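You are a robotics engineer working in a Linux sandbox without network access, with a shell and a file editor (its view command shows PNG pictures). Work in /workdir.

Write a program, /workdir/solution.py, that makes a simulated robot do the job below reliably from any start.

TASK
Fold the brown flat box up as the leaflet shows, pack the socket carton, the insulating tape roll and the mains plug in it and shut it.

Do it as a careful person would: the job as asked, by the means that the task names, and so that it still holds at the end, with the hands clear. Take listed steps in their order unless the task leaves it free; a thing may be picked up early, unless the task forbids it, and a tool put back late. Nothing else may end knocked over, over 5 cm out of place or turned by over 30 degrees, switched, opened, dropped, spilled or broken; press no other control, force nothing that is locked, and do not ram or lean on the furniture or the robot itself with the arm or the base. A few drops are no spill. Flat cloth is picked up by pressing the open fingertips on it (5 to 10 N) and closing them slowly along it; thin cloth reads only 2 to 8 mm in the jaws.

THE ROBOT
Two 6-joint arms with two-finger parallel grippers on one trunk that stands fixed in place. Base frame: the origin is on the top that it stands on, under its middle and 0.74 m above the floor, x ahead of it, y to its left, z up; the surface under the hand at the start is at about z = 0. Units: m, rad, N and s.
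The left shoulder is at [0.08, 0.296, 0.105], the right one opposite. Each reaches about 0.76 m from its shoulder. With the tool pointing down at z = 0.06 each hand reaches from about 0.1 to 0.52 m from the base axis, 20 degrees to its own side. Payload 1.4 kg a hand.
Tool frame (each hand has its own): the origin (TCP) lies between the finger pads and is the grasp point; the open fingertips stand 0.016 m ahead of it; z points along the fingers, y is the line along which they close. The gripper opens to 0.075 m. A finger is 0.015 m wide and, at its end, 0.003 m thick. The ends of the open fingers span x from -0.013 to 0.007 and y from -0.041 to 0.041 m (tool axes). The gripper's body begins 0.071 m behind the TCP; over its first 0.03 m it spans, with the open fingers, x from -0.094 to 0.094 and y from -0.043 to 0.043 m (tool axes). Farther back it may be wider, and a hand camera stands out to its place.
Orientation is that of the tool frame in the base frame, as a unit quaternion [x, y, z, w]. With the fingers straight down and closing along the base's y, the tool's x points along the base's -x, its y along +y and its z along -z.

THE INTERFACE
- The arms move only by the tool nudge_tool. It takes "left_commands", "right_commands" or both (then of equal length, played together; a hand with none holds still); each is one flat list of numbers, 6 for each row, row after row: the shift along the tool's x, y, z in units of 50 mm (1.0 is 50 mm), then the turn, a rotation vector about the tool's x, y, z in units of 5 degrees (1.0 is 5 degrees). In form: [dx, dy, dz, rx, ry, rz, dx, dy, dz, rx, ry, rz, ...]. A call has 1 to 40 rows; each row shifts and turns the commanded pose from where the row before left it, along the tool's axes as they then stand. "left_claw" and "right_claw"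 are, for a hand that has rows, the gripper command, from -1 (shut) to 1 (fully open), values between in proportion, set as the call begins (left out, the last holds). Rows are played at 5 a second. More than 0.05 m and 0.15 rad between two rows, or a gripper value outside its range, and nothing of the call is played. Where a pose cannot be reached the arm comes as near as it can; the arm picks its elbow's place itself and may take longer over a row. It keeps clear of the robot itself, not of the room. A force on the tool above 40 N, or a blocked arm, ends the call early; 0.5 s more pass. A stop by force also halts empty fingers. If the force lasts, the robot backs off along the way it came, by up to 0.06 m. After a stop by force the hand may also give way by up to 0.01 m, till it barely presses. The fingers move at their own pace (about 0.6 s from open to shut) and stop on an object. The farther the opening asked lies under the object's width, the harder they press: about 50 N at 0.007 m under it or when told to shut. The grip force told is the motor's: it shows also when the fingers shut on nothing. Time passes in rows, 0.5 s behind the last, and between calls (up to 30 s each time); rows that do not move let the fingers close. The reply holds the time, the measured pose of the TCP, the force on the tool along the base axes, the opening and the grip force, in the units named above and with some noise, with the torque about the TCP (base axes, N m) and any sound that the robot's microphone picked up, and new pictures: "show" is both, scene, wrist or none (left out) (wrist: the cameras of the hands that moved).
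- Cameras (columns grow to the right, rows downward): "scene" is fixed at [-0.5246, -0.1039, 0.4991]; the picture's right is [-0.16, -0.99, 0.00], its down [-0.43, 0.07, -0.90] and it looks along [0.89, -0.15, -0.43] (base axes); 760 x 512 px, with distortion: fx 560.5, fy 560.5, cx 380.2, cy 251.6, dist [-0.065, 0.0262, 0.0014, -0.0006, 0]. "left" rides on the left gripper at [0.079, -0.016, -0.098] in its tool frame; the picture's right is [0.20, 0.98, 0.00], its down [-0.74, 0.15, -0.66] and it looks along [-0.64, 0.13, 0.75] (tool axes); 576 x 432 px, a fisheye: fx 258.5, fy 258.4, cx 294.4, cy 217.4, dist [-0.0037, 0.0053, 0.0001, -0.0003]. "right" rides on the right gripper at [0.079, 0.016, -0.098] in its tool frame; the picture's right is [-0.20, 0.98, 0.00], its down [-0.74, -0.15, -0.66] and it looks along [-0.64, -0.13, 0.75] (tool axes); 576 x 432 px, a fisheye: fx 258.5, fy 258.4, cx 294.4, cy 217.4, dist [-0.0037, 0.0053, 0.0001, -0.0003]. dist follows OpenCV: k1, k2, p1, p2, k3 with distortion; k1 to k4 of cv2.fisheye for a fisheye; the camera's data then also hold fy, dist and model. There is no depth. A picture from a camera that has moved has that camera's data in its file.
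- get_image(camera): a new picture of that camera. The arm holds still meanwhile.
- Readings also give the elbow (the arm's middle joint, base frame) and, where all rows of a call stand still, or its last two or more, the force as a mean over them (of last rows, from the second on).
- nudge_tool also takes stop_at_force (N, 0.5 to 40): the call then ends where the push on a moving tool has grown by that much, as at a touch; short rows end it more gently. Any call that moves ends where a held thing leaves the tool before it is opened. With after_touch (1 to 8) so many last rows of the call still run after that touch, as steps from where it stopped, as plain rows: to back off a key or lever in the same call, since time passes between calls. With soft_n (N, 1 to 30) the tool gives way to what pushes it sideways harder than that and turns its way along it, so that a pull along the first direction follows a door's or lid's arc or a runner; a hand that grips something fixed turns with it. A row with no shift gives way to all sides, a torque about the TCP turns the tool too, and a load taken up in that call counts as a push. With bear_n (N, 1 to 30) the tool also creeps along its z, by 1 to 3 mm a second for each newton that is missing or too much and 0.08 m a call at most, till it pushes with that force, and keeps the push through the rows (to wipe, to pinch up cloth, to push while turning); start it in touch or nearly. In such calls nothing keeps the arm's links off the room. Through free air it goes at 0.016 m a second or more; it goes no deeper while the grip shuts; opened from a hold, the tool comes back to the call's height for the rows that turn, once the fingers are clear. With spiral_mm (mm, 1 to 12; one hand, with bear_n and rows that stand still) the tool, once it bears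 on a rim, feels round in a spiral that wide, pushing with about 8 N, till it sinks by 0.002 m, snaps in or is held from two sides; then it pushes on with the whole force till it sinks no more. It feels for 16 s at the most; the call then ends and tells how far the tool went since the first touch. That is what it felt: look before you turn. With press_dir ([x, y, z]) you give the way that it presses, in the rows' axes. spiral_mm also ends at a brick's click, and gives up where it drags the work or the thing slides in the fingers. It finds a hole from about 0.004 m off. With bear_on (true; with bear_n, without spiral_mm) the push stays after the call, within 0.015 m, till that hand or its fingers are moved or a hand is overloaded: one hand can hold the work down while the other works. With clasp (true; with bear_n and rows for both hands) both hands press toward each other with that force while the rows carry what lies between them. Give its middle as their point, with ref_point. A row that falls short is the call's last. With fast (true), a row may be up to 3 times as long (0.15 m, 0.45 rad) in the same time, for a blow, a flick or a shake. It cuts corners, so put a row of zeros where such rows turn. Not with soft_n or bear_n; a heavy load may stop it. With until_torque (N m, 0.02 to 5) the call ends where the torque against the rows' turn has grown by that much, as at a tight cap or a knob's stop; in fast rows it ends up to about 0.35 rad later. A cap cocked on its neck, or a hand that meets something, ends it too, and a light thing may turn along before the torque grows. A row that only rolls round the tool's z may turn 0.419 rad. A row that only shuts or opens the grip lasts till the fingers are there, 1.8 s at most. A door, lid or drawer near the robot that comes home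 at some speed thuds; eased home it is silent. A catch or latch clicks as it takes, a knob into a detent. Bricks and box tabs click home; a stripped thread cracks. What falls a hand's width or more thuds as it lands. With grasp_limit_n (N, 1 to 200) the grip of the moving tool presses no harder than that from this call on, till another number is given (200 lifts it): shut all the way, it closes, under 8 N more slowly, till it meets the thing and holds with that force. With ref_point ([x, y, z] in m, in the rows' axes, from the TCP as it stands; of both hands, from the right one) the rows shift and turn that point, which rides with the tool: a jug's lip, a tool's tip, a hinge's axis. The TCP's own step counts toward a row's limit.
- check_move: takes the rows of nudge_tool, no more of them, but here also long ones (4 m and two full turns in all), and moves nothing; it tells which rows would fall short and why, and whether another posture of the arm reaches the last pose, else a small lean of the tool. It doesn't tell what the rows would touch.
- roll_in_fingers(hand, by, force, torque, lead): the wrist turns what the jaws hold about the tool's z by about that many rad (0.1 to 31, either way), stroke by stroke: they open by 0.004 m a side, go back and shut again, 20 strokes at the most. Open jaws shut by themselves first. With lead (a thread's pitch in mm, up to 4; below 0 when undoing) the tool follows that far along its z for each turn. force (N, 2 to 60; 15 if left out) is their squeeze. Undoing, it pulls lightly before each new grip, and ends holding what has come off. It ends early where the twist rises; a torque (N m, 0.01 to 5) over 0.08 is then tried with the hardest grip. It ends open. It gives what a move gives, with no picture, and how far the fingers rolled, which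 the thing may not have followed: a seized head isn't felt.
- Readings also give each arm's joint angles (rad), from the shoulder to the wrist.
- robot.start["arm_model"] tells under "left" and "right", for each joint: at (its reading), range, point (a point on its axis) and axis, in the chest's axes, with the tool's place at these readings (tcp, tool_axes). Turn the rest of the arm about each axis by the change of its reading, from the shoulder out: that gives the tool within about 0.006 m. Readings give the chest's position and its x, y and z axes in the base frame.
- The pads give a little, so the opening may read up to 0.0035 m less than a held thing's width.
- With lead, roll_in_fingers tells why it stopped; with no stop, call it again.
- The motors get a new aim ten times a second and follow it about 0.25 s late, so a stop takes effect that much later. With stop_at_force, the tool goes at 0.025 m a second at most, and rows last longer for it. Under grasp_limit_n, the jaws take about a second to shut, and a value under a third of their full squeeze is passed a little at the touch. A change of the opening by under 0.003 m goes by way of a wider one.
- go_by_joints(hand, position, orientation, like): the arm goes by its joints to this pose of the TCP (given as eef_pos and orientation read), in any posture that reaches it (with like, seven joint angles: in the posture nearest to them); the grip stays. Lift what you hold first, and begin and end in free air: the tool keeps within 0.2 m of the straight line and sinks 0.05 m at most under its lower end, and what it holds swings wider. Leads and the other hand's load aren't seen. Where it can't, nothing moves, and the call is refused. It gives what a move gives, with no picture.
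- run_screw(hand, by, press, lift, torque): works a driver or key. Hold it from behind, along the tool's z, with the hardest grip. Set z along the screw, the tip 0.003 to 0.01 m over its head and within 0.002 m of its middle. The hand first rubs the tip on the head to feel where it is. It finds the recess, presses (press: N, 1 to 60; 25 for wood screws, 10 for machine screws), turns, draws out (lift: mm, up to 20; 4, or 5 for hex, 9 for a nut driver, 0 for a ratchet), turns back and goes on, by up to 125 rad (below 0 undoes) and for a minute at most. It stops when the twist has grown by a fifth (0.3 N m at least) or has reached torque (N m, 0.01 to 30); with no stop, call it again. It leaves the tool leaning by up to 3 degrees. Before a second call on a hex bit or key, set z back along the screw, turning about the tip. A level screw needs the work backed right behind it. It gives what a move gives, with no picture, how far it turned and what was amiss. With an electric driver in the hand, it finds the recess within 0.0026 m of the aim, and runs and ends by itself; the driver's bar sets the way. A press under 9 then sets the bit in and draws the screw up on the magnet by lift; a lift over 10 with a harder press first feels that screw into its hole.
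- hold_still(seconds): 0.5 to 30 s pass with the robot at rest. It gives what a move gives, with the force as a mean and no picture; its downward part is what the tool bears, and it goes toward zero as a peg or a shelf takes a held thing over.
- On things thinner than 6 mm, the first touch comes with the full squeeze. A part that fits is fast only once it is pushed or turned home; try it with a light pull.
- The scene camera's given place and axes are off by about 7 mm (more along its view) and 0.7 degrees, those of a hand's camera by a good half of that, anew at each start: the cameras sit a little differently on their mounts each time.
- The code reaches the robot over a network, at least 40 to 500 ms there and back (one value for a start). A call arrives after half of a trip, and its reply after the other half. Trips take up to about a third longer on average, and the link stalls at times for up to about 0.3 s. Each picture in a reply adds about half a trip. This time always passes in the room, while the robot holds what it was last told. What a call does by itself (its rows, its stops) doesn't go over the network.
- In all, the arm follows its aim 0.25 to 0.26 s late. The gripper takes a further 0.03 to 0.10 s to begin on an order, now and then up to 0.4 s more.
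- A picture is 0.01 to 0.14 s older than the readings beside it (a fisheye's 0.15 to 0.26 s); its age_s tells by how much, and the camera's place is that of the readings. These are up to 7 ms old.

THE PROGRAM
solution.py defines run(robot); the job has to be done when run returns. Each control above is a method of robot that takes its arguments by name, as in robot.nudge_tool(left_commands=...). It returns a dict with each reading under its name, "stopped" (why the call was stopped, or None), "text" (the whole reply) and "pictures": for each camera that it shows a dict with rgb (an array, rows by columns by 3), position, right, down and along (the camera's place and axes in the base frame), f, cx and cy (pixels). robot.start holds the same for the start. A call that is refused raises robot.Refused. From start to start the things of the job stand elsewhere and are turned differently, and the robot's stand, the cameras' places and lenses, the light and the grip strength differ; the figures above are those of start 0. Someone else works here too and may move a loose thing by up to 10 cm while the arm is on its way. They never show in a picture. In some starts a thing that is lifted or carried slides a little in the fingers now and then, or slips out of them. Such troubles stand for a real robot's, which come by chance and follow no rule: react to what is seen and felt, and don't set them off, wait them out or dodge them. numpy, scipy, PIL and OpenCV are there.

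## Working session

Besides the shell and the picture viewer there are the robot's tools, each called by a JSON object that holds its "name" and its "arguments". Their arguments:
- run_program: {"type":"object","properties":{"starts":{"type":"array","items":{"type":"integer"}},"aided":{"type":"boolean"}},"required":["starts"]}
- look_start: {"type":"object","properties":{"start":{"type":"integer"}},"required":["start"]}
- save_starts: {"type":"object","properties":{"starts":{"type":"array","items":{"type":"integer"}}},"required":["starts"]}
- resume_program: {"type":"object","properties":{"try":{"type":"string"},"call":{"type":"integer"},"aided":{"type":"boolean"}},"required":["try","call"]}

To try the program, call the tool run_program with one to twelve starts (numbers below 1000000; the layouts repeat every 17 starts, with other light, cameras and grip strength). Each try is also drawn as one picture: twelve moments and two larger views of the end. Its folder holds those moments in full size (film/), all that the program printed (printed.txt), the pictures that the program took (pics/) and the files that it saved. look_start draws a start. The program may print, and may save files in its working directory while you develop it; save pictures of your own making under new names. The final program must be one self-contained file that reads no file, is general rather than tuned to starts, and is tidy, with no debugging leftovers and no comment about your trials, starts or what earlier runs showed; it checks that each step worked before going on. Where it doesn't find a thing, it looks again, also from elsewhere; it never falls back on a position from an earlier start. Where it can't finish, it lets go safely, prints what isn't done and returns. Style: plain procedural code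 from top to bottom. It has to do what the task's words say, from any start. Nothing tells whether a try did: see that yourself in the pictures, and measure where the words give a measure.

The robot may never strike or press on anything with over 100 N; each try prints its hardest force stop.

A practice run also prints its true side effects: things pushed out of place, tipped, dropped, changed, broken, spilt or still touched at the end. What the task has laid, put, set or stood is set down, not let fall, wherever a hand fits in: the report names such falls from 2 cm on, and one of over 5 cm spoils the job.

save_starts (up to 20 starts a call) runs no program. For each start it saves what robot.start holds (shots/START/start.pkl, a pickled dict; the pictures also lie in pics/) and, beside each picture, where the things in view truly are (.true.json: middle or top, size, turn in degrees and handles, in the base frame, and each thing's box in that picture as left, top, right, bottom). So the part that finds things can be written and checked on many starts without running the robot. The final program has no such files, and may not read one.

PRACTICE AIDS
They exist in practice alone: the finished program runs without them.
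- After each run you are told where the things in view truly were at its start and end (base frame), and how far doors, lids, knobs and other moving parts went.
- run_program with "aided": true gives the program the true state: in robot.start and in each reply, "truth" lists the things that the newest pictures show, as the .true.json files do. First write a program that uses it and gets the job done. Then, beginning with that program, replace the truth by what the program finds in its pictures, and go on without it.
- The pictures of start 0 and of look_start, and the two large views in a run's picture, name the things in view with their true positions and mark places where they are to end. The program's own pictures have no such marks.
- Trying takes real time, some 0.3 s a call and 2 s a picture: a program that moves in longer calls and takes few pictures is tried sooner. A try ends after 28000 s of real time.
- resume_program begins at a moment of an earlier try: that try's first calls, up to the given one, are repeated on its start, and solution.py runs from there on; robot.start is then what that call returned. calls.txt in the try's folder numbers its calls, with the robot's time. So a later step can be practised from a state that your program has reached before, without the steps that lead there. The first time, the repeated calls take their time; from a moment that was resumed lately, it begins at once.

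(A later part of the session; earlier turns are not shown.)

```bash
cd /workdir && cat src/50_model.py src/55_fit.py src/70_tray.py
```

```text
# ---------------------------------------------------------------- the box as hinged panels
# Box frame: origin under the middle of the floor, x toward the right side, y toward the lid.
# A panel: its parent, a point on its hinge, the hinge's axis and its outline on the flat blank.

def strip(near, far, near_half, far_half):
    return [(-near_half, near), (near_half, near), (far_half, far), (-far_half, far)]


PANELS = {
    "floor": (None, (0, 0), X, strip(-61.5, 61.5, 91.5, 91.5)),
    "front wall": ("floor", (0, -61.5), -X, strip(-61.5, -106.5, 91.5, 91.5)),
    "wall top": ("front wall", (0, -106.5), -X, strip(-106.5, -113.5, 89.5, 89.5)),
    "inner wall": ("wall top", (0, -113.5), -X, strip(-113.5, -156, 89.5, 87)),
    "back wall": ("floor", (0, 61.5), X, strip(61.5, 106.5, 91.5, 91.5)),
    "lid": ("back wall", (0, 106.5), X, strip(106.5, 220, 87.5, 87.5)),
    "flap": ("lid", (0, 220), X, strip(220, 258, 83, 71)),
}
PLACE = ("x", "y", "yaw")
END = {1: "right ", -1: "left "}
for end, prefix in END.items():
    for part, parent, hinge, axis, corners in (
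            ("side", "floor", (91.5, 0), -end * Y, [(91.5, -58.5), (137, -58.5), (137, 58.5), (91.5, 58.5)]),
            ("front ear", prefix + "side", (0, -58.3), -X,
             [(94.5, -58.3), (94.5, -115.7), (125, -115.7), (135.5, -96), (135.5, -58.3)]),
            ("back ear", prefix + "side", (0, 58.3), X,
             [(94.5, 58.3), (135.3, 58.3), (135.1, 93), (125, 112.2), (94.5, 112.2)]),
            ("wing", "lid", (86, 0), -end * Y,
             [(86, 112.2), (100.5, 120), (113, 133), (124.4, 155), (124.4, 200.5), (86, 215.6)])):
        PANELS[prefix + part] = (parent, (end * hinge[0], hinge[1]), axis, [(end * x, y) for x, y in corners])


def panel_poses(angles):
    """For each panel, what takes its points from the flat blank to the box folded by these angles."""
    poses = {None: np.eye(4)}
    for name, (parent, hinge, axis, _) in PANELS.items():
        poses[name] = poses[parent] @ turn(axis, angles.get(name, 0), (*hinge, 1.5))
    return poses


def box_place():
    return np.array([state["box"][key] for key in PLACE])


def box_frame():
    return on_table(*box_place())


def at_box(hand, point, along, camera_side, opening=0, finger=-Z, force=(0, 0, 0)):
    """A pose given in the box frame. With open jaws, the point is the tip of the finger on the named side."""
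    pose = aim(point, along, camera_side)
    pose = box_frame() @ pose @ shift(-np.sign(pose[:3, 1] @ finger) * opening / 2 * Y)
    CHECK(hand, pose, opening)
    return pressing(hand, pose, box_frame()[:3, :3] @ force)


def card_mesh():
    """The panels as arrays: their rings for drawing, their bounding lines, and points along their edges."""
    rings, bounds, edges = [], [], []
    for index, (_, _, _, corners) in enumerate(PANELS.values()):
        corners = np.c_[cv2.convexHull(np.float32(corners))[:, 0], np.full(len(corners), 1.5)]
        ahead = np.roll(corners, -1, axis=0)
        ring = np.concatenate([np.linspace(a, b, 2 + int(norm(b - a) / 25))[:-1] for a, b in zip(corners, ahead)])
        rings.append([np.pad(ring, ((0, 28 - len(ring)), (0, 0)), "edge") + z * Z for z in (-1.5, 0, 1.5)])
        outward = np.cross(unit(ahead - corners), Z)
        bounds.append(np.resize(np.c_[outward[:, :2], -np.sum(outward * corners, axis=1)], (6, 3)))
        points, directions = edge_points(corners, 6)
        edges.append(np.c_[np.full(len(points), index), points, directions])
    edges = np.concatenate(edges)
    return np.array(rings), np.array(bounds), edges[:, 0].astype(int), edges[:, 1:4], edges[:, 4:]


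RINGS, BOUNDS, EDGE_PANEL, EDGE_POINT, EDGE_DIRECTION = card_mesh()


def cover_score(view, poses):
    """How much card colour the panels cover in the picture, less the green that they cover."""
    rings = RINGS @ poses[:, None, :3, :3].swapaxes(2, 3) + poses[:, None, None, :3, 3]
    mask = np.zeros(view["card"].shape, np.uint8)
    for ring in np.round(8 * project(view, rings)).astype(np.int32).reshape(-1, RINGS.shape[2], 2):
        cv2.fillPoly(mask, [ring], 1, shift=3)
    return cv2.mean(view["card"], mask)[0] * cv2.countNonZero(mask)


def edge_score(view, poses):
    """How well the panels' visible edges lie on steps of brightness."""
    eye, back = view["pose"][:3, 3], inv(poses)
    rotations = poses[EDGE_PANEL, :3, :3]
    points = (rotations @ EDGE_POINT[..., None])[..., 0] + poses[EDGE_PANEL, :3, 3]
    directions = (rotations @ EDGE_DIRECTION[..., None])[..., 0]
    near = (back[:, :3, :3] @ eye + back[:, :3, 3])[:, None]
    far = (points + 4 * unit(eye - points)) @ back[:, :3, :3].swapaxes(1, 2) + back[:, None, :3, 3]
    part = (near[..., 2:] - 1.5) / (near[..., 2:] - far[..., 2:] + 1e-9)
    crossing = (near + part * (far - near))[..., :2] @ BOUNDS[..., :2].swapaxes(1, 2) + BOUNDS[:, None, :, 2]
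    seen = ~np.any((crossing.max(axis=2) < 0) & (part[..., 0] > 0) & (part[..., 0] < 1), axis=0)
    faces = points[seen] + np.array([-1.5, 1.5])[:, None, None] * rotations[seen, :, 2]
    pixels = project(view, faces)
    along = unit(project(view, faces + directions[seen]) - pixels)
    slope = sample(view["slope"], pixels)
    across = np.abs(slope[..., 0] * along[..., 1] - slope[..., 1] * along[..., 0])
    lengthwise = np.abs(np.sum(slope[..., :2] * along, axis=-1))
    return np.sum(slope[..., 2] * (across / (across + lengthwise + 0.03) - 0.25))


def box_score(views, box):
    frame = on_table(box["x"], box["y"], box["yaw"])
    poses = frame @ np.array(list(panel_poses(box).values())[1:])
    score = 0
    for view in views:
        pixel_size = norm(view["pose"][:3, 3] - frame[:3, 3]) / view["focal"][0]
        score += cover_score(view, poses) * pixel_size + edge_score(view, poses) * 8 / max(pixel_size, 1)
    return score


def fit_box(views, box, spans):
    """Fit the box's place and the named folds to the pictures; spans tells how far each may be off."""
    box = dict(box)
    best = box_score(views, box)
    for share, count in ((1, 8), (0.5, 6), (0.15, 3), (0.05, 2)):
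        for name, span in spans.items():
            reach = max(span * share, 0.6 if name in PLACE else 2)
            steps = count if name in PLACE else max(count // 2, int(reach / 3.5))
            for value in box[name] + np.linspace(-reach, reach, 2 * steps):
                if name in PLACE or -5 < value < 125:
                    score = box_score(views, {**box, name: value})
                    if score > best + 0.3 * abs(value - box[name]):
                        best, box[name] = score, value
    return box


def see_box(folds=None, cameras=CAMERAS):
    """Bring the box's place and the named folds up to date from new pictures; search widely if it has moved."""
    views = [take_view(camera) for camera in cameras]
    before = state["box"]
    box = fit_box(views, before, {**(folds or {}), "x": 10, "y": 10, "yaw": 4})
    if any(abs(box[key] - before[key]) > limit for key, limit in zip(PLACE, (9, 9, 3.5))):
        shapes = [apply(pose, ring) for pose, ring in zip(list(panel_poses(before).values())[1:], RINGS[:, 1])]
        place, _ = find_footprint(views, shapes, before["yaw"] + np.arange(-60, 61, 4))
        guesses = [{**before, **dict(zip(PLACE, guess))} for guess in (place, [box[key] for key in PLACE])]
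        guesses = [fit_box(views, guess, {"x": 30, "y": 30, "yaw": 12}) for guess in guesses]
        box = max(guesses, key=lambda guess: box_score(views, guess))
        box = fit_box(views, box, {**(folds or {}), "x": 10, "y": 10, "yaw": 4})
    state["box"] = box
    FIT(folds or ())


def look_pose(hand):
    """Upright over the box, with the hand camera looking down on it."""
    return aim([state["box"]["x"] - 25, state["box"]["y"] + 85 * SIGN[hand], 120], leaning(X, 3), -X)


def look(folds=None):
    travel({hand: [look_pose(hand)] * 3 for hand in HANDS}, dict.fromkeys(HANDS, 0))
    see_box(folds)


# ---------------------------------------------------------------- sides and ears
# The box lies with its lid toward the robot, so each end of it faces one arm.

HAND_AT = {1: "left", -1: "right"}


def hold_down(hand, point, along, camera_side, force):
    point = np.array(point, float)
    travel({hand: [at_box(hand, point + 70 * Z, along, camera_side)]}, {hand: 0})
    move({hand: [at_box(hand, point + 2 * Z, along, camera_side),
                 at_box(hand, point, along, camera_side, force=-force * Z)]}, 60)


def at_side(end, angle, out, above, force=(0, 0, 0), push=0):
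    """The lower fingertip so far out from a side's crease and above its underside."""
    name = END[end] + "side"
    panel = panel_poses({name: angle})[name]
    along = leaning(-end * X, np.interp(angle, [60, 140], [68, 45]))
    return at_box(HAND_AT[end], apply(panel, [end * (91.5 + out), 0, above]), along, Y, 34,
                  force=np.multiply(force, (-end, 1, 1)) + push * panel[:3, 2])


def fold_side(end, attempt):
    """Push on a flat side's edge and lift it by friction; then get under it and bend it well past upright."""
    hand, name, push = HAND_AT[end], END[end] + "side", 15 + 2 * attempt
    travel({hand: [at_side(end, 0, 60, 70)]}, {hand: 34})
    hold_down(OTHER[hand], [-15 * end, 0, 4], leaning(end * X, 25), Y, push + 7)
    move({hand: [at_side(end, 0, 56, 6)]})
    if state["box"][name] < 15 or attempt % 2:
        move({hand: [at_side(end, 0, 52, 2.7, (0, 0, -2.5)), at_side(end, 0, 45.5, 2.7, (2, 0, -2)),
                     at_side(end, 0, 45.5, 2.7, (push, 0, -2))]}, 40)
        ANG("push", hand)
        move({hand: [at_side(end, angle, 45.5, 2, force) for angle, force in
                     ((10, (push, 0, 2)), (25, (0.9 * push, 0, 2)), (45, (6, 0, 0)), (60, (3, 0, 0)))]}, 60)
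        ANG("lift", hand)
        move({hand: [at_side(end, 45, 45.5, 2), at_side(end, 30, 58, 2), at_side(end, 0, 52, 6)]}, 60)
    move({hand: [at_side(end, 0, 36, 5)] + [at_side(end, angle, 35, -1.5, push=force) for angle, force in
                                            ((30, 0), (60, 3), (90, 3), (115, 4), (144, 7))]}, 60)
    ANG("top", hand)
    wait(25)
    move({hand: [at_side(end, angle, 35, -2) for angle in np.linspace(140, 55, 6)]}, 60)
    rise(*HANDS)
    state["box"][name] = 84
    look({name: 90})
    return state["box"][name] > 68


def at_ear(end, way, angle, behind, push=0):
    """The fingertips behind an ear; way is -1 for the front ear and 1 for the back ear."""
    name = END[end] + ("front ear" if way < 0 else "back ear")
    panel = panel_poses({name: angle, END[end] + "side": 90})[name]
    along = [-end * np.interp(angle, [20, 90, 150], [0.7 - 0.2 * way, 0.3, 0]), -way * 0.22 * sin(angle), -1]
    camera_side = [end, -np.interp(angle, [60, 130], [1, 0]) * (way > 0), 0]
    return at_box(HAND_AT[end], apply(panel, [end * 100, way * 100, -behind]), along, camera_side,
                  force=push * panel[:3, 2])


def fold_ears(end, attempt):
    """Sweep each ear of one side round to the side itself; it springs back to a right angle."""
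    hand = HAND_AT[end]
    ears = {-1: END[end] + "front ear", 1: END[end] + "back ear"}
    travel({hand: [shift(65 * Z) @ at_ear(end, -1, 0, 20)]}, {hand: 0})
    hold_down(OTHER[hand], [-30 * end, 22, 4], leaning(end * X, 35), Y, 14)
    for way, name in ears.items():
        if state["box"][name] < 70:
            start = at_ear(end, way, 0, 20)
            travel({hand: [shift(65 * Z) @ start]})
            move({hand: [start] + [at_ear(end, way, angle, 6, 3) for angle in (25, 50, 75, 100, 120, 145, 164)]}, 70)
            wait(8)
            ANG("ear", hand)
            way_back = [at_ear(end, way, angle, 8) for angle in (145, 120, 95, 75)]
            move({hand: way_back + [shift(65 * Z) @ way_back[-1]]})
            state["box"][name] = 86
    rise(*HANDS)
    look({**dict.fromkeys(ears.values(), 90), END[end] + "side": 12})
    return all(state["box"][name] >= 70 for name in ears.values())


def slide_box(hand, grip, goal):
    """Slide the box to a place with a hand that holds it; grip is the hand's pose in the box frame."""
    change = change_of_place(box_place(), np.array(goal))
    path = [on_table(*box_place() + part * change) @ shift(Z) @ grip for part in np.linspace(0, 1, 7)]
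    move({hand: path}, 70)
    catch_up({hand: path[-1]})
    frame = true_pose(hand) @ inv(grip)
    state["box"].update(x=frame[0, 3], y=frame[1, 3], yaw=heading(frame[:3, 0]))


def turn_box(goal, attempt):
    """Take the box by an upright side and slide it to a place."""
    if np.any(np.abs(change_of_place(box_place(), np.array(goal))) > (15, 20, 7)):
        grip = aim([94, 25, 20], leaning(-X, 3), Y)
        travel({"left": [box_frame() @ shift(55 * Z) @ grip], "right": [rest_pose("right")]}, {"left": 40})
        move({"left": [box_frame() @ grip]})
        if set_jaws("left", 0) > 0.8:
            slide_box("left", grip, goal)
        ANG("slid", "left")
        set_jaws("left", 40)
        rise("left", height=90)
        look()
    return np.all(np.abs(change_of_place(box_place(), np.array(goal))) <= (15, 20, 7))


# ---------------------------------------------------------------- the front wall
# From here on the front wall faces the right arm and the lid the left arm.

FRONT = ("front wall", "wall top", "inner wall")


def at_front(angles, out, above, lean, force=(0, 0, 0), push=0, opening=34, finger=-Y):
    """A right fingertip at the inner wall, so far out from its crease and above its underside."""
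    panel = panel_poses(dict(zip(FRONT, angles)))["inner wall"]
    return at_box("right", apply(panel, [0, -113.5 - out, above]), leaning(Y, lean), -X, opening, finger,
                  force + push * panel[:3, 2])


def at_floor(y, z, force=0):
    return at_box("left", [-12, y, z], leaning(-Y, 42), -X, force=-force * Z)


def raise_front(push):
    """Lift the flat inner wall's edge by friction; then get under it and crease the front wall."""
    flat = (0, 0, 0)
    travel({"right": [at_front(flat, 55, 50, 68)], "left": [at_floor(-82, 75)]}, {"right": 34, "left": 0})
    move({"right": [at_front(flat, 53, 6, 68)], "left": [at_floor(-82, 6), at_floor(-82, 4, push + 7)]}, 60)
    move({"right": [at_front(flat, 49, 2.7, 68, (0, 0, -2.5)), at_front(flat, 42.5, 2.7, 68, (0, 2, -2)),
                    at_front(flat, 42.5, 2.7, 68, (0, push - 1, -2))]}, 40)
    ANG("push", "right")
    move({"right": [at_front((0, 5, 5), 42.5, 2, 68, (0, push, 2)), at_front((0, 16, 12), 42.5, 2, 70, (0, push, 2.5)),
                    at_front((0, 40, 15), 42.5, 2, 74, (0, 12, 0))]}, 60)
    ANG("lift", "right")
    move({"right": [at_front((0, 20, 5), 42.5, 2, 68), at_front((0, 12, 0), 55, 2, 68), at_front(flat, 52, 5, 68)]}, 60)
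    rise("left", height=20)
    move({"left": [at_floor(32, 20), at_floor(32, 6), at_floor(32, 4, 22)]})
    move({"right": [at_front(flat, 14, 3, 68, (0, 2, 0))] + [
        at_front(angles, 14, -1, 67, push=force) for angles, force in
        (((8, 15, 8), 5), ((25, 15, 8), 6), ((45, 20, 12), 4), ((68, 20, 12), 4))]}, 60)
    ANG("68", "right")
    move({"right": [at_front((angle, 15, 8), 14, -3, 65) for angle in (45, 20)] + [at_front(flat, 75, 15, 50)]}, 80)
    ANG("rel", "right")


def at_wall(z, opening=0, force=0):
    """The right hand upright astride the front wall, with the outer finger at the wall's outside."""
    return at_box("right", [0, -63, z], -Z, -X, max(opening, 10), -Y, -force * Z)


def roll_front():
    """Push the front wall up, draw the inner wall down over the ears and squeeze it home."""
    move({"right": [at_front((15, 14, 7), 45, -10, 32, opening=54, finger=Y)]}, 80, {"right": 54})
    for angles, lean, push in (((30, 18, 9), 32, 1), ((55, 20, 10), 28, 3), ((76, 22, 11), 20, 3), ((88, 30, 14), 14, 4),
                               ((88, 52, 20), 8, 6), ((84, 72, 28), 4, 7), ((85, 82, 42), 0, 7)):
        move({"right": [at_front(angles, 33, -2, lean, push=push, opening=54, finger=Y)]}, 60)
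        ANG(str(angles), "right")
    for opening, z, force in ((42, 22, 7), (36, 16, 8), (30, 11, 6), (25, 7, 3), (0, 7, 0), (0, 7, 0)):
        move({"right": [at_wall(z, opening, force)] * 4}, 40, {"right": opening})
        ANG("roll", "right")
    home = 6 < read_opening("right") < 11
    if home:
        move({"right": [at_wall(6, force=12)]}, 40)
        set_jaws("right", 12)
    move({"right": [true_pose("right")]})
    set_jaws("right", 24 if home else 60)
    ANG("open", "right")
    rise("right", height=70 if home else 110)
    return home


def press_tabs():
    """Press on the wall's top till both tabs have clicked into the floor."""
    for x in (0, 40, -40):
        above = at_box("right", [x, -56, 62], -Z, -X)
        move({"right": [above] * 4}, jaws={"right": 0})
        move({"right": [at_box("right", [x, -56, 49], -Z, -X, force=-force * Z) for force in (0, 12, 24, 24)]}, 40)
        ANG("press", "right")
        rise("right", height=62)
        if state["clicks"] >= 2:
            break


def fold_front(attempt):
    if state["box"]["front wall"] < 12:
        raise_front(15 + 2 * min(attempt, 2))
    else:
        travel({"right": [at_box("right", [0, -200, 110], leaning(Y, 32), -X)], "left": [at_floor(32, 100)]})
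        move({"left": [at_floor(32, 6), at_floor(32, 4, 22)]}, 60)
    MARK("raised")
    state["clicks"] = 0
    if state["box"]["front wall"] > 78 or roll_front():
        press_tabs()
    rise(*HANDS, height=100)
    locked = state["clicks"] >= 2
    state["box"].update(zip(FRONT, (90, 84, 95) if locked else (50, 45, 30)))
    look(None if locked else dict.fromkeys(FRONT, 60))
    return locked
```

```bash
cd /workdir && cat dev/dbg.py dev/e3.py
```

```text
import pickle, builtins, time, traceback
np.set_printoptions(precision=1, suppress=True, linewidth=200)
SHORT = {"left side": "Ls", "right side": "Rs", "left front ear": "Lf", "right front ear": "Rf", "left back ear": "Lb", "right back ear": "Rb",
         "front wall": "fw", "wall top": "wt", "inner wall": "iw", "back wall": "bw", "lid": "lid", "left wing": "Lw", "right wing": "Rw", "flap": "fl"}
TNAME = {n: "brown flat box " + {"left wing": "left lid wing", "right wing": "right lid wing", "flap": "lid flap"}.get(n, n) for n in SHORT}
TNAME.update({CARTON: CARTON, TAPE: "insulating tape roll", PLUG: PLUG})
TRUTH = {}
CALLS = [0]
def DEBUG(*a):
    with open("log.txt", "a") as f:
        builtins.print(*a, file=f)

class Spy:
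    def __init__(self, robot):
        self.r = robot; self.start = robot.start; self.Refused = robot.Refused
        self.note(robot.start)
    def note(self, r):
        for t in r.get("truth", []):
            old = TRUTH.get(t["name"])
            if old and not t["name"].startswith("brown flat box ") and "centre" in t and norm(np.subtract(t["centre"], old["centre"])) > 0.02:
                DEBUG("   ~", CALLS[0], t["name"], old["centre"], "->", t["centre"], t.get("tilt") or "")
            TRUTH[t["name"]] = dict(t, call=CALLS[0])
    def __getattr__(self, name):
        def call(**kw):
            CALLS[0] += 1
            r = getattr(self.r, name)(**kw)
            self.note(r)
            odd = [(k, v) for k, v in r.items() if not k.startswith(("left_", "right_", "chest", "time", "text", "pictures", "truth", "left joints", "right joints", "stops so")) and v]
            if odd: DEBUG("   !", CALLS[0], str(odd)[:260])
            return r
        return call

def light(v): return {k: x for k, x in v.items() if not (isinstance(x, np.ndarray) and x.size > 100)}
_make_view = make_view
def make_view(name, picture):
    v = _make_view(name, picture)
    with open("views.pkl", "ab") as f:
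        pickle.dump(dict(light(v), call=CALLS[0], truth=dict(TRUTH), box=dict(state.get("box", {})), gauge=state.get("gauge", np.eye(4))), f)
    return v

def TRUE_PLACE(name="brown flat box"):
    if name not in TRUTH: return np.zeros(3)
    b = TRUTH[name]
    F = state.get("gauge", np.eye(4)) @ on_table(1000 * b["centre"][0], 1000 * b["centre"][1], b.get("yaw", 0))
    return np.r_[F[:2, 3], heading(F[:3, 0])]
_survey = survey
def survey():
    views = _survey()
    if TRUTH:
        state["gauge"] = np.eye(4); DEBUG("gauge", change_of_place(TRUE_PLACE(), box_place()))
        state["gauge"] = box_frame() @ inv(on_table(*TRUE_PLACE()))
    return views
def ITEM(name, score):
    DEBUG("  item", CALLS[0], name, state["items"][name], "%.2f" % score, *(["err", change_of_place(TRUE_PLACE(TNAME[name]), state["items"][name])] if TRUTH else []))
def NOW(n):
    return TRUTH[TNAME[n]]["now"] if TNAME[n] in TRUTH else 0
def ANG(tag="", *hands):
    s = ""
    for h in hands:
        B = box_frame()
        s += " %s[%.0f %.0f %.1f] F[%.0f %.0f %.0f] o%.1f" % (h[0], *(inv(B) @ true_pose(h))[:3, 3], *(B[:3, :3].T @ state["reply"][h + "_ft_force"]), read_opening(h))
    last = state.setdefault("last", {})
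    new = [n for n in SHORT if abs(NOW(n) - last.get(n, 0)) > 1.5]
    off = change_of_place(box_place(), TRUE_PLACE()) if TRUTH else np.zeros(3)
    tilt = TRUTH.get("brown flat box", {}).get("tilt")
    DEBUG(CALLS[0], tag + s, "|", " ".join("%s=%.0f%s" % (SHORT[n], NOW(n), "" if TRUTH[TNAME[n]]["call"] == CALLS[0] else "?") for n in new), "off %s" % off.round() if np.abs(off).max() > 2.5 else "", "tilt %s" % tilt if tilt else "")
    for n in new: last[n] = NOW(n)
def FIT(names):
    DEBUG(CALLS[0], "fit", box_place(), *(["err", change_of_place(TRUE_PLACE(), box_place())] if TRUTH else []), " ".join("%s=%.0f" % (SHORT[n], state["box"][n]) + ("(%.0f)" % NOW(n) if TRUTH else "") for n in names if n in SHORT))
def MARK(name):
    st = {k: v for k, v in state.items() if k not in ("robot", "reply")}
    st["sightings"] = [(light(s[0]), *s[1:]) for s in st["sightings"]]
    with open("m%d.pkl" % CALLS[0], "wb") as f:
        pickle.dump((st, TRUTH, CALLS[0]), f)
    DEBUG("MARK", name, CALLS[0], "t", state["reply"].get("time"))
def RESUME(robot):
    import base64
    st, tr, n = pickle.loads(base64.b64decode(BLOB))
    TRUTH.update(tr); CALLS[0] = n
    state.update(st); state["robot"] = Spy(robot); state["reply"] = robot.start; state["last"] = {}
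    if "left_eef_pos" not in robot.start: wait(0.5)
def SNAP(*names):
    return [take_view(n) for n in names or CAMERAS]

from scipy.spatial import ConvexHull
def pieces(hand, o):
    out = []
    for s in (1, -1):
        L = [(0, -6, 2.9), (-25, -25, 6), (-52, -50, 16), (-75, -60, 24)]
        for a, b in zip(L, L[1:]):
            out.append([(x, s * (o / 2 + y), z) for z, x0, t in (a, b) for x in (x0, 7) for y in (0, t)])
    out.append([(x, y, z) for x in (-95, 7) for y in (-43, 43) for z in (-72, -105)])
    out.append([(-44 + 30 * cos(a), 30 * sin(a), z) for a in range(0, 360, 45) for z in (-105, -215)])
    out.append([(84 + x, -16 * SIGN[hand] + y, -120 + z) for x in (-14, 14) for y in (-14, 14) for z in (-14, 14)])
    return [np.array(p, float) for p in out]
def cloud(ps):
    return np.concatenate([(p[:, None] * t + p[None] * (1 - t)).reshape(-1, 3) for p in ps for t in (0.25, 0.5)])
def CHECK(hand, pose, opening=0):
    if not reachable(hand, pose): DEBUG("   ?", hand, (inv(box_frame()) @ pose)[:3, 3].round(), "unreachable", " ".join("%.2f" % q for q in inverse(hand, pose)[0]))

def begin(robot):
    state.clear()
    state.update(robot=robot, reply=robot.start, adrift=set(HANDS), errors=unpack_errors(np.zeros(42)),
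                 clicks=0, sightings=[], places=[], items={}, box=dict.fromkeys(PANELS, 0.0))
    state["command"] = {hand: read_pose(hand) for hand in HANDS}

def run(robot):
    try:
        RESUME(robot) if "BLOB" in globals() else begin(Spy(robot))
        main()
    except Exception:
        DEBUG(traceback.format_exc()[-700:])

def repeat(step, *arguments):
    MARK(step.__name__ + str(arguments))
    for attempt in range(3):
        if step(*arguments, attempt):
            return
    raise GiveUp(step.__name__)

def prepare(attempt):
    views = survey()
    for name in SOLIDS:
        find_item(name, views)
    make_room(bare_table(views))
    bring_blank()
    survey()
    return True

def main():
    steps = [(prepare,), (fold_side, 1), (fold_side, -1), (fold_ears, 1), (fold_ears, -1), (turn_box, (280, -38, 0)), (fold_front,)]
    for i in range(state.get("step", 0), len(steps)):
        state["step"] = i
        repeat(*steps[i])
    state["step"] = len(steps); MARK("end")
```

```bash
cd /workdir && cat src/30_cameras.py src/40_blank.py
```

```text
# ---------------------------------------------------------------- the cameras

CAMERAS = ("scene", *HANDS)
CELL = 5
PLAN = np.dstack([*np.mgrid[-300:900:CELL, -800:800:CELL], np.zeros((1200 // CELL, 1600 // CELL))])


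def make_view(name, picture):
    """A picture with its lens, the camera's place as told and a map of its colours."""
    told = shift(1000 * np.array(picture["position"]))
    axes = np.c_[picture["right"], picture["down"], picture["along"]]
    told[:3, :3] = Rotation.from_matrix(axes).as_matrix()
    rgb = cv2.GaussianBlur(picture["rgb"].astype(np.float32), (0, 0), 0.7)
    view = {"name": name, "rgb": rgb, "told": told, "fisheye": picture.get("model") == "fisheye",
            "focal": np.array([picture["f"], picture.get("fy", picture["f"])]),
            "centre": np.array([picture["cx"], picture["cy"]]),
            "dist": np.array(picture.get("dist", np.zeros(5)), float)}
    if name in HANDS:
        view["joints"] = inverse(name, read_pose(name))[0]
        view["told"] = inv(read_pose(name)) @ told
    view["pose"] = camera_pose(view, state["errors"])
    return {**view, **card_maps(rgb)}


def card_maps(rgb):
    """For each pixel: 1 for card and -1 for green, and the slope of the brightness on the card."""
    card = is_card(rgb).astype(np.float32)
    light = np.log(rgb[..., 0] + 15)
    slope = np.dstack([*np.gradient(light)[::-1], cv2.dilate(card, np.ones((3, 3)))])
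    return {"card": card - is_green(rgb), "slope": slope}


def camera_pose(view, errors):
    name = view["name"]
    pose = view["told"] @ from_vector(errors[name]["mount"])
    return calibrated(name, view["joints"], errors) @ pose if name in HANDS else pose


def take_view(name):
    return make_view(name, ask("get_image", camera=name)["pictures"][name])


def project(view, points):
    local = apply(inv(view["pose"]), points)
    k = view["dist"]
    if view["fisheye"]:
        angle = np.arctan2(norm(local[..., :2], axis=-1, keepdims=True), local[..., 2:])
        flat = unit(local[..., :2]) * angle * np.polyval([k[3], k[2], k[1], k[0], 1], angle**2)
    else:
        flat = local[..., :2] / np.maximum(local[..., 2:], 1)
        r2 = np.minimum(np.sum(flat**2, axis=-1, keepdims=True), 2)
        skew = np.array([k[3], k[2]])
        flat = flat * (np.polyval([k[4], k[1], k[0], 1], r2) + 2 * (np.clip(flat, -2, 2) @ skew)[..., None]) + r2 * skew
    return flat * view["focal"] + view["centre"]


def sample(image, pixels):
    pixels = np.clip(pixels, -9, 9999).astype(np.float32)
    return cv2.remap(image, pixels[..., 0], pixels[..., 1], cv2.INTER_LINEAR)


def plan_pixels(view, height):
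    """Where each cell of the table's plan, raised to this height, lies in the picture."""
    return project(view, PLAN + height * Z)


def steepness(view):
    return unit(view["pose"][:3, 3] - PLAN)[..., 2]


def cell_of(point):
    return tuple(np.round((point[:2] - PLAN[0, 0, :2]) / CELL).astype(int))


def redness(rgb):
    return (rgb[..., 0] - rgb[..., 1]) / (rgb[..., 0] + rgb[..., 1] + 10)


def blueness(rgb):
    return (rgb[..., 2] - rgb[..., 1]) / (rgb[..., 2] + rgb[..., 1] + 10)


def is_card(rgb):
    return (redness(rgb) > 0.03) & (rgb[..., 2] > 0.35 * rgb[..., 1]) & (rgb[..., 2] < 0.88 * rgb[..., 1])


def is_green(rgb):
    return (redness(rgb) < -0.08) & (rgb[..., 1] > rgb[..., 2])


def is_plain_green(rgb):
    """Smooth green, as the table has it and the tiled floor has not."""
    light = np.log(cv2.blur(rgb[..., 0], (3, 3)) + 15)
    rough = cv2.morphologyEx(light, cv2.MORPH_GRADIENT, np.ones((3, 3))) > 0.07
    plain = is_green(rgb) & (redness(rgb) > -0.27) & (blueness(rgb) > -0.21) & ~rough
    return cv2.morphologyEx(plain.astype(np.uint8), cv2.MORPH_OPEN, np.ones((9, 9)))


# ---------------------------------------------------------------- the flat blank

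HALF_OUTLINE = [(0, -156), (34, -156), (34, -159), (68, -159), (68, -156), (87, -156), (89.5, -113.5),
                (89.5, -106.5), (91.5, -106.5), (91.5, -58.5), (94.5, -58.5), (94.5, -115.7), (125, -115.7),
                (135.5, -96), (135.5, -58.5), (137, -58.5), (137, 58.5), (135.3, 58.5), (135.1, 93), (125, 112.2),
                (94.5, 112.2), (94.5, 58.5), (91.5, 58.5), (91.5, 106.6), (87.5, 106.6), (87.5, 113), (100.5, 120),
                (113, 133), (124.4, 155), (124.4, 200.5), (87.5, 215), (87.5, 220), (83, 220), (71, 258), (0, 258)]
OUTLINE = np.array([(x, y, 3) for x, y in HALF_OUTLINE] + [(-x, y, 3) for x, y in HALF_OUTLINE[-2:0:-1]])


def edge_points(corners, gap):
    """Points along a closed polygon, and the direction of the edge at each."""
    points, directions = [], []
    for a, b in zip(corners, np.roll(corners, -1, axis=0)):
        for distance in np.arange(3, norm(b - a) - 2, gap):
            points.append(a + distance * unit(b - a))
            directions.append(unit(b - a))
    return np.array(points), np.array(directions)


def find_footprint(views, shapes, yaws):
    """The x, y and yaw at which these shapes best cover card colour on the table, and the share that agrees."""
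    plans = [sample(view["card"], plan_pixels(view, 3)) * np.maximum(steepness(view) - 0.35, 0)**2 for view in views]
    evidence, radius = np.sign(sum(plans)).astype(np.float32), 58
    best, place = -2, None
    for yaw in yaws:
        footprint = np.zeros((2 * radius + 1,) * 2, np.float32)
        for shape in shapes:
            cv2.fillPoly(footprint, [np.round(apply(turn(Z, yaw), shape)[:, 1::-1] / CELL + radius).astype(np.int32)], 1)
        _, score, _, (column, row) = cv2.minMaxLoc(cv2.filter2D(evidence, -1, footprint / footprint.sum()))
        if score > best:
            best, place = score, np.r_[PLAN[row, column, :2], wrap(yaw)]
    return place, best


def match_outline(view, points, directions, window):
    """For points on the card's rim, the nearby pixel where card gives way to green."""
    pixels = project(view, points)
    along = unit(project(view, points + directions) - pixels)
    normals = np.c_[-along[:, 1], along[:, 0]]
    offsets = np.arange(-window - 3, window + 3.01, 0.5)
    rgb = sample(view["rgb"], pixels[:, None] + normals[:, None] * offsets[:, None])
    drop = rgb[:, 5:-7, 0] - rgb[:, 7:-5, 0]
    rim = drop * is_card(rgb[:, :-12]) * is_green(rgb[:, 12:])
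    i, k = np.arange(len(points)), np.clip(np.argmax(rim, axis=1), 1, drop.shape[1] - 2)
    before, peak, after = drop[i, k - 1], drop[i, k], drop[i, k + 1]
    offset = offsets[k + 6] + np.clip(0.25 * (before - after) / np.minimum(before - 2 * peak + after, -1e-3), -1, 1)
    return rim[i, k] > 8, pixels + normals * offset[:, None], normals


def sight_blank(view, place):
    """The camera's pose in the flat blank's frame, with its covariance; None if the outline is not seen."""
    points, directions = edge_points(OUTLINE, 4)
    guess = inv(on_table(*place)) @ view["pose"]
    change = np.zeros(6)
    for window in (40, 25, 12, 6, 3, 2.5) if view["fisheye"] else (12, 6, 3, 2):
        seen, pixels, normals = match_outline(dict(view, pose=guess @ from_vector(change)), points, directions, window)
        if seen.sum() < 50:
            return None

        def misfit(v):
            gaps = project(dict(view, pose=guess @ from_vector(v)), points[seen]) - pixels[seen]
            return np.r_[np.sum(gaps * normals[seen], axis=1), v[:3] * window / 60]

        fit = least_squares(misfit, change, loss="cauchy", f_scale=window / 6, x_scale=[3, 3, 3, 1, 1, 1])
        change = fit.x
    if np.median(np.abs(fit.fun)) > 0.6:
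        return None
    return guess @ from_vector(change), inv(fit.jac.T @ fit.jac)


def unpack_errors(v):
    """The errors of the arms and cameras, from numbers in units of their usual size."""
    errors = {"scene": {"mount": v[36:42] * [7, 7, 12, 0.7, 0.7, 0.7]}}
    for hand, part in zip(HANDS, v[:36].reshape(2, 3, 6)):
        errors[hand] = {"joints": part[0] * [0.015, 0.015, 0.015, 0.04, 0.04, 0.04],
                        "base": part[1] * [3, 3, 3, 0.5, 0.5, 0.5], "mount": part[2] * [3, 3, 3, 0.3, 0.3, 0.3]}
    return errors


def calibrate(sightings, places):
    """Fit the errors of the arms and cameras, and the blank's places, to all sightings of the blank."""
    def blanks(v):
        return np.array(places) + v[42:].reshape(-1, 3) * [50, 50, 10]

    def misfit(v):
        errors, frames = unpack_errors(v), [on_table(*place) for place in blanks(v)]
        gaps = [v]
        for view, index, pose, covariance in sightings:
            slack = np.diag([0.3, 0.3, 0.3, 0.01, 0.01, 0.01]) * (view["name"] in HANDS)
            gap = to_vector(inv(frames[index] @ pose) @ camera_pose(view, errors))
            gap = np.linalg.solve(np.linalg.cholesky(covariance / 2 + slack), gap)
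            gaps.append(gap / np.sqrt(1 + norm(gap) / 8))
        return np.concatenate(gaps)

    v = np.zeros(42 + 3 * len(places))
    for _ in range(2):
        v = least_squares(misfit, v, x_scale=30, max_nfev=6).x
        gaps = norm(misfit(v)[len(v):].reshape(-1, 6), axis=1)
        DEBUG("calib", np.round(gaps, 1), np.round(blanks(v), 1))
        sightings[:] = [sighting for sighting, gap in zip(sightings, gaps) if gap < 6]
    state["errors"] = unpack_errors(v)
    return list(blanks(v))


def rest_pose(hand):
    ahead = np.array([cos(30), -SIGN[hand] * sin(30), 0])
    return aim([300, 260 * SIGN[hand], 125], leaning(ahead, 10), -ahead)


def rest(*hands):
    travel({hand: [rest_pose(hand)] for hand in hands}, {hand: 0 for hand in hands})


def survey_poses(hand, place):
    """Varied poses from which the hand's camera sees the blank."""
    poses = []
    for x, y, lean, sway, roll, height in (
            (0, 30, 25, 0, 0, 150), (0, -50, 5, 0, -70, 90), (70, -40, 35, 30, 50, 70), (0, 60, 5, 0, 70, 90),
            (-70, -40, 35, -30, -50, 70), (0, 120, 20, 25, -30, 110), (0, -60, 20, -25, 30, 110),
            (-70, 60, 45, 0, 90, 80), (70, 60, 45, 0, -90, 80), (0, -90, 0, 0, 0, 70)):
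        target = apply(on_table(*place), [x, y, 0])
        for extra, nearer in ((0, 0), (15, 0), (-15, 0), (0, 100), (0, 200)):
            facing = turn(Z, heading(target - SHOULDER[hand])) @ turn(Y, -lean - extra) @ turn(X, sway) @ turn(Z, roll)
            pose = shift(target) @ facing @ aim([0, 0, 0], -Z, -X)
            sight = pose[:3, :3] @ [-0.35, 0, 0.94]
            pose = pose @ shift(-35 * X)
            pose = shift(sight * (height - pose[2, 3]) / sight[2]) @ pose
            pose[:2, 3] += nearer * unit(SHOULDER[hand] - target)[:2]
            if reachable(hand, pose) and pose[0, 3] < 370 and -100 < SIGN[hand] * pose[1, 3] < 400:
                poses.append(pose)
                break
    return sorted(poses, key=lambda pose: inverse(hand, pose)[0][5])


def look_for_blank():
    """The flat blank's place as seen from the resting hands, and the pictures."""
    rest(*HANDS)
    views = [take_view(name) for name in CAMERAS]
    place, share = find_footprint(views, [OUTLINE], range(0, 360, 3))
    if share < 0.6:
        views += look_around()
        place, share = find_footprint(views, [OUTLINE], range(0, 360, 3))
    DEBUG("blank", place, round(share, 2), TRUE_PLACE())
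    if share < 0.6:
        raise GiveUp("the flat box is not to be seen")
    return place, views


def look_around():
    """Pictures from other places: along the table to both sides, and with each arm out of the way."""
    views = []
    for hand in HANDS:
        for x, y, facing in ((270, 220, 75), (240, 60, -100)):
            ahead = np.array([cos(facing), SIGN[hand] * sin(facing), 0])
            travel({hand: [aim([x, y * SIGN[hand], 115], leaning(X, 5), -ahead)] * 3}, {hand: 0})
            views += [take_view(hand), take_view("scene")]
        rest(hand)
    return views


def survey():
    """Look at the blank from many poses and calibrate on it; again, if it was moved meanwhile."""
    place, _ = look_for_blank()
    for _ in range(3):
        views = []
        for hand in HANDS:
            for pose in survey_poses(hand, place):
                travel({hand: [pose] * 3})
                views.append(take_view(hand))
            rest(hand)
        before, (place, last_views) = place, look_for_blank()
        if norm(place[:2] - before[:2]) < 12 and abs(wrap(place[2] - before[2])) < 5:
            break
    views += last_views
    for view in views:
        found = sight_blank(view, place)
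        if found:
            state["sightings"].append((view, len(state["places"]), *found))
    DEBUG("survey", len(views), "views", "".join(v[0]["name"][0] for v in state["sightings"]))
    state["places"] = calibrate(state["sightings"], state["places"] + [place])
    state["box"].update(zip(PLACE, state["places"][-1]))
    return [dict(view, pose=camera_pose(view, state["errors"])) for view in views]
```

```bash
cd /workdir && cat src/60_items.py src/65_carry.py
```

```text
# ---------------------------------------------------------------- seeing the three things

def rounded(length, width, radius, heights, x=0, y=0):
    """The corners of an upright prism whose outline is an oblong with round corners."""
    return np.array([(x + np.sign(cos(a)) * (length / 2 - radius) + radius * cos(a),
                      y + np.sign(sin(a)) * (width / 2 - radius) + radius * sin(a), z)
                     for a in range(5, 360, 10) for z in heights])


CARTON, TAPE, PLUG = "socket carton", "tape roll", "mains plug"
SOLIDS = {
    CARTON: [rounded(56, 34, 1, (0, 26))],
    TAPE: [rounded(57, 57, 28.5, (0, 17))],
    PLUG: [rounded(32, 36, 6, (1, 19))] + [rounded(19, 4.5, 1, (8, 12), 25, y) for y in (-9.5, 9.5)],
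}
HOLES = {TAPE: [rounded(41, 41, 20.5, (17,))]}


def has_colour(name, rgb):
    red, blue = redness(rgb), blueness(rgb)
    if name == CARTON:
        return (blue > 0.09) & (red < -0.1)
    if name == PLUG:
        return (blue < -0.34) & (red > -0.04) & (red < -0.35 * blue)
    return (red < -0.27) & (blue < -0.14) & (blue > 0.95 * red)


def mean_in_ring(plan, inner, outer):
    reach = outer // CELL
    distance = CELL * np.hypot(*np.mgrid[-reach:reach + 1, -reach:reach + 1])
    ring = ((distance >= inner) & (distance <= outer)).astype(np.float32)
    return cv2.filter2D(plan.astype(np.float32), -1, ring / ring.sum())


def spot_item(name, view):
    """How much each cell of the plan looks like this thing lying on the table or on card."""
    pixels = plan_pixels(view, SOLIDS[name][0][:, 2].max() - 2)
    colour = sample(has_colour(name, view["rgb"]).astype(np.float32), pixels)
    ground = sample(is_plain_green(view["rgb"]) | (view["card"] > 0), pixels)
    if name == TAPE:
        likeness = mean_in_ring(colour, 20, 28) - mean_in_ring(colour, 0, 14)
    else:
        likeness = mean_in_ring(colour, 0, 17) if name == PLUG else 2 * mean_in_ring(colour, 0, 28)
    likeness -= 2 * mean_in_ring(colour, 50, 70)
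    return likeness * np.minimum(2.5 * mean_in_ring(ground, 45, 65), 1) * (steepness(view) > 0.33)


def fit_item(name, view, near):
    """The x, y and yaw at which the thing's outline best covers its colours."""
    rgb = view["rgb"]
    own = has_colour(name, rgb)
    if name == CARTON:
        own |= (blueness(rgb) > -0.06) & (rgb[..., 1] > 110) | (blueness(rgb) > 0.02) & (redness(rgb) < -0.06)
    evidence = np.where(own, 1, -np.abs(view["card"]) / 2).astype(np.float32)

    def score(place):
        mask = np.zeros(own.shape, np.uint8)
        for value, parts in ((1, SOLIDS[name]), (0, HOLES.get(name, []))):
            for part in parts:
                pixels = np.round(8 * project(view, apply(on_table(*place), part))).astype(np.int32)
                cv2.fillConvexPoly(mask, cv2.convexHull(pixels), value, shift=3)
        return cv2.mean(evidence, mask)[0] * cv2.countNonZero(mask)

    def climb(place):
        best = score(place)
        for step in (8, 4, 2, 1, 0.5):
            for change in np.tile(np.r_[np.eye(3), -np.eye(3)] * [step, step, 2 * step], (2, 1)):
                while score(place + change) > best:
                    place = place + change
                    best = score(place)
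        return place

    yaws = {CARTON: range(0, 180, 45), TAPE: [0], PLUG: range(0, 360, 30)}[name]
    return max((climb(np.r_[near[:2], yaw]) for yaw in yaws), key=score)


def bare_table(views):
    """The cells of the plan that some picture shows as bare table; the room's walls are brighter."""
    between_arms = (np.abs(PLAN[..., 0] - 200) < 150) & (np.abs(PLAN[..., 1]) < 320)
    table = np.zeros(PLAN.shape[:2], bool)
    for view in views:
        pixels = plan_pixels(view, 0)
        plain, light = sample(is_plain_green(view["rgb"]), pixels) > 0, sample(view["rgb"], pixels)[..., 1]
        if np.any(plain & between_arms):
            table |= plain & (light < 1.2 * np.median(light[plain & between_arms]))
    return table


# ---------------------------------------------------------------- carrying the three things

GRIPS = {CARTON: [(0, 34), (180, 34), (90, 56), (270, 56)], PLUG: [(0, 36), (180, 36)],
         TAPE: [(angle, 57) for angle in range(0, 360, 20)]}
LEANS = (0, 12, -12, 24, -24, 34, 44)
HOVER = 70


def see_item(name, views):
    """Note where the pictures show a thing; tell whether they do."""
    likeness = np.array([spot_item(name, view) for view in views])
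    total = cv2.blur(np.sum(np.clip(likeness - 0.2, 0, 0.4), axis=0), (3, 3))
    row, column = np.unravel_index(total.argmax(), total.shape)
    if total.max() < 0.06:
        DEBUG("  unseen", name, round(likeness.max(), 2))
        return False
    state["items"][name] = fit_item(name, views[likeness[:, row, column].argmax()], PLAN[row, column])
    ITEM(name, likeness[:, row, column].max())
    return True


def find_item(name, views=None):
    rest(*HANDS)
    if not see_item(name, views or [take_view(camera) for camera in CAMERAS]) and not see_item(name, look_around()):
        raise GiveUp(f"the {name} is not to be seen")


def grip_pose(name, point, side, lean):
    """The hand round a thing that stands at this point, with the hand camera toward the heading side."""
    toward = np.array([cos(side), sin(side), 0])
    along, middle = leaning(-toward, lean), SOLIDS[name][0][:, 2].mean()
    return aim(point + middle * Z + along * (middle - 4 - 7 * sin(abs(lean))) / cos(lean), along, toward)


def plan_carry(name, goals):
    """For the first goal (x, y, z, yaw) that can be served: the hand, its two poses and the width gripped."""
    x, y, yaw = state["items"][name]
    for *point, goal_yaw in goals:
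        plans = []
        for hand, lean, (angle, width) in product(HANDS, LEANS, GRIPS[name]):
            pick = grip_pose(name, np.array([x, y, 0]), yaw + angle, lean)
            for flip in (0, 180):
                put = grip_pose(name, np.array(point), goal_yaw + flip + angle * (name != TAPE), lean)
                if all(reachable(hand, shift(z * Z) @ pose) for pose in (pick, put) for z in (0, HOVER)):
                    rolls = sum(abs(inverse(hand, pose)[0][5]) for pose in (pick, put))
                    cost = abs(lean) + width + 6 * rolls + norm(pick[:3, 3] - SHOULDER[hand]) / 20
                    plans.append((cost, hand, pick, put, width))
        if plans:
            return min(plans, key=lambda plan: plan[0])[1:]
    raise GiveUp(f"no hand can carry the {name}")


def carry(name, goals, clearance=36):
    """One try at setting a thing down at a goal. Afterwards its place is known anew."""
    hand, pick, put, width = plan_carry(name, goals)
    travel({hand: [shift(HOVER * Z) @ pick] * 3}, {hand: OPEN})
    if not see_item(name, [take_view(hand)]):
        return find_item(name)
    looker, looked_from = hand, pick
    hand, pick, put, width = plan_carry(name, goals)
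    if hand != looker:
        return rest(looker)
    change = to_vector(inv(looked_from) @ pick)
    if norm(change[:3]) > 25 or norm(change[3:]) > 35:
        return None
    DEBUG("carry", name, hand, pick[:3, 3], pick[:3, 2], put[:3, 3], width)
    move({hand: [shift(35 * Z) @ pick, pick]}, 80, {hand: min(width + 30, OPEN)})
    held = set_jaws(hand, 0)
    DEBUG("  held", held)
    if 15 < held < 62:
        near = swung(hand, pick, put, max(1 - 160 / norm(put[:3, 3] - pick[:3, 3]), 0))
        way = [at_height(pose, pick[2, 3] + z) for pose, z in ((pick, 36), (near, 36), (near, clearance), (put, clearance))]
        if move({hand: way}, 130, between=swung):
            move({hand: [shift(8 * Z) @ put, put, put]}, 60)
        elif read_opening(hand) > 15:
            travel({hand: [at_height(pick, true_pose(hand)[2, 3])]})
            move({hand: [pick]}, 60)
    set_jaws(hand, min(held + 9, OPEN))
    rise(hand, height=HOVER + 5)
    set_jaws(hand, OPEN)
    if not see_item(name, [take_view(hand)]):
        find_item(name)
    return rest(hand)


# ---------------------------------------------------------------- making room

FLAT_PLACE = np.array([250.0, 0, 90])
PARKING = [(x, side * y, 0, side * 140) for y in (338, 430, 530) for x in (220, 310) for side in (1, -1)]
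HANDOVER = [(x, y, 0, 0) for y in (0, 60, -60, 120, -120) for x in (220, 300)]


def change_of_place(start, goal):
    return np.r_[goal[:2] - start[:2], wrap(goal[2] - start[2])]


def gap_to_blank(point, parts):
    """How far a point keeps from the blank at these parts of its way to the work place."""
    frames = [on_table(*box_place() + part * change_of_place(box_place(), FLAT_PLACE)) for part in parts]
    outlines = [np.float32(apply(frame, OUTLINE)[:, :2]) for frame in frames]
    return -max(cv2.pointPolygonTest(outline, (float(point[0]), float(point[1])), True) for outline in outlines)


def in_the_way(point, margin):
    return abs(point[1]) < 285 + margin or gap_to_blank(point, np.linspace(0, 1, 20)) < margin


def make_room(table):
    """Set aside the things that lie where the box will be folded, or on its way there."""
    for _ in range(14):
        names = [name for name, place in state["items"].items() if in_the_way(place, 40)]
        if not names:
            return
        name = max(names, key=lambda name: abs(state["items"][name][1]))
        here, others = state["items"][name], [place for other, place in state["items"].items() if other != name]
        spots = [spot for spot in PARKING if not in_the_way(spot, 50)]
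        spots += [spot for spot in HANDOVER if gap_to_blank(spot, [0]) > 45 and norm(spot[:2] - here[:2]) > 40]
        bare = mean_in_ring(table, 0, 18) > 0.95
        carry(name, [spot for spot in spots if bare[cell_of(spot)] and all(norm(spot[:2] - p[:2]) > 82 for p in others)])
    raise GiveUp("the things could not be set aside")


def drag_path(hand, frames):
    """Poses of a fingertip that rides on the blank through these frames, on the hand's own side of it."""
    for ahead, lean, camera_side in product((0, 50, 100), (25, 38, 12, 0), (-X, SIGN[hand] * Y - X)):
        spot = frames[3][:3, :3].T @ [ahead, 80 * SIGN[hand], 4]
        path = [aim(apply(frame, spot), leaning(-SIGN[hand] * Y, lean), camera_side) for frame in frames]
        if all(reachable(hand, pose) for pose in path):
            return path
    raise GiveUp("the hands do not reach the flat box")


def drag_blank(place):
    """One stroke that slides the blank toward the work place. It is overlong, since fingertips creep on card."""
    change = 1.25 * change_of_place(place, FLAT_PLACE)
    change /= max(1, abs(change[2]) / 55, norm(change[:2]) / 220)
    frames = [on_table(*place + part * change) for part in np.linspace(0, 1, 7)]
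    paths, strokes = {hand: drag_path(hand, frames) for hand in HANDS}, {}
    for hand, path in paths.items():
        strokes[hand] = [shift(3 * Z) @ path[0], pressing(hand, path[0], -9 * Z)]
        strokes[hand] += [pressing(hand, b, 7 * unit((b - a)[:3, 3]) - 9 * Z) for a, b in zip(path, path[1:])]
    travel({hand: [shift(45 * Z) @ paths[hand][0]] for hand in HANDS}, dict.fromkeys(HANDS, 0))
    move(strokes, 70)
    DEBUG("drag", change)
    rise(*HANDS)


def bring_blank():
    place = box_place()
    for _ in range(12):
        if np.all(np.abs(change_of_place(place, FLAT_PLACE)) < (11, 16, 5)):
            return
        drag_blank(place)
        place, _ = look_for_blank()
    raise GiveUp("the flat box could not be slid between the arms")
```

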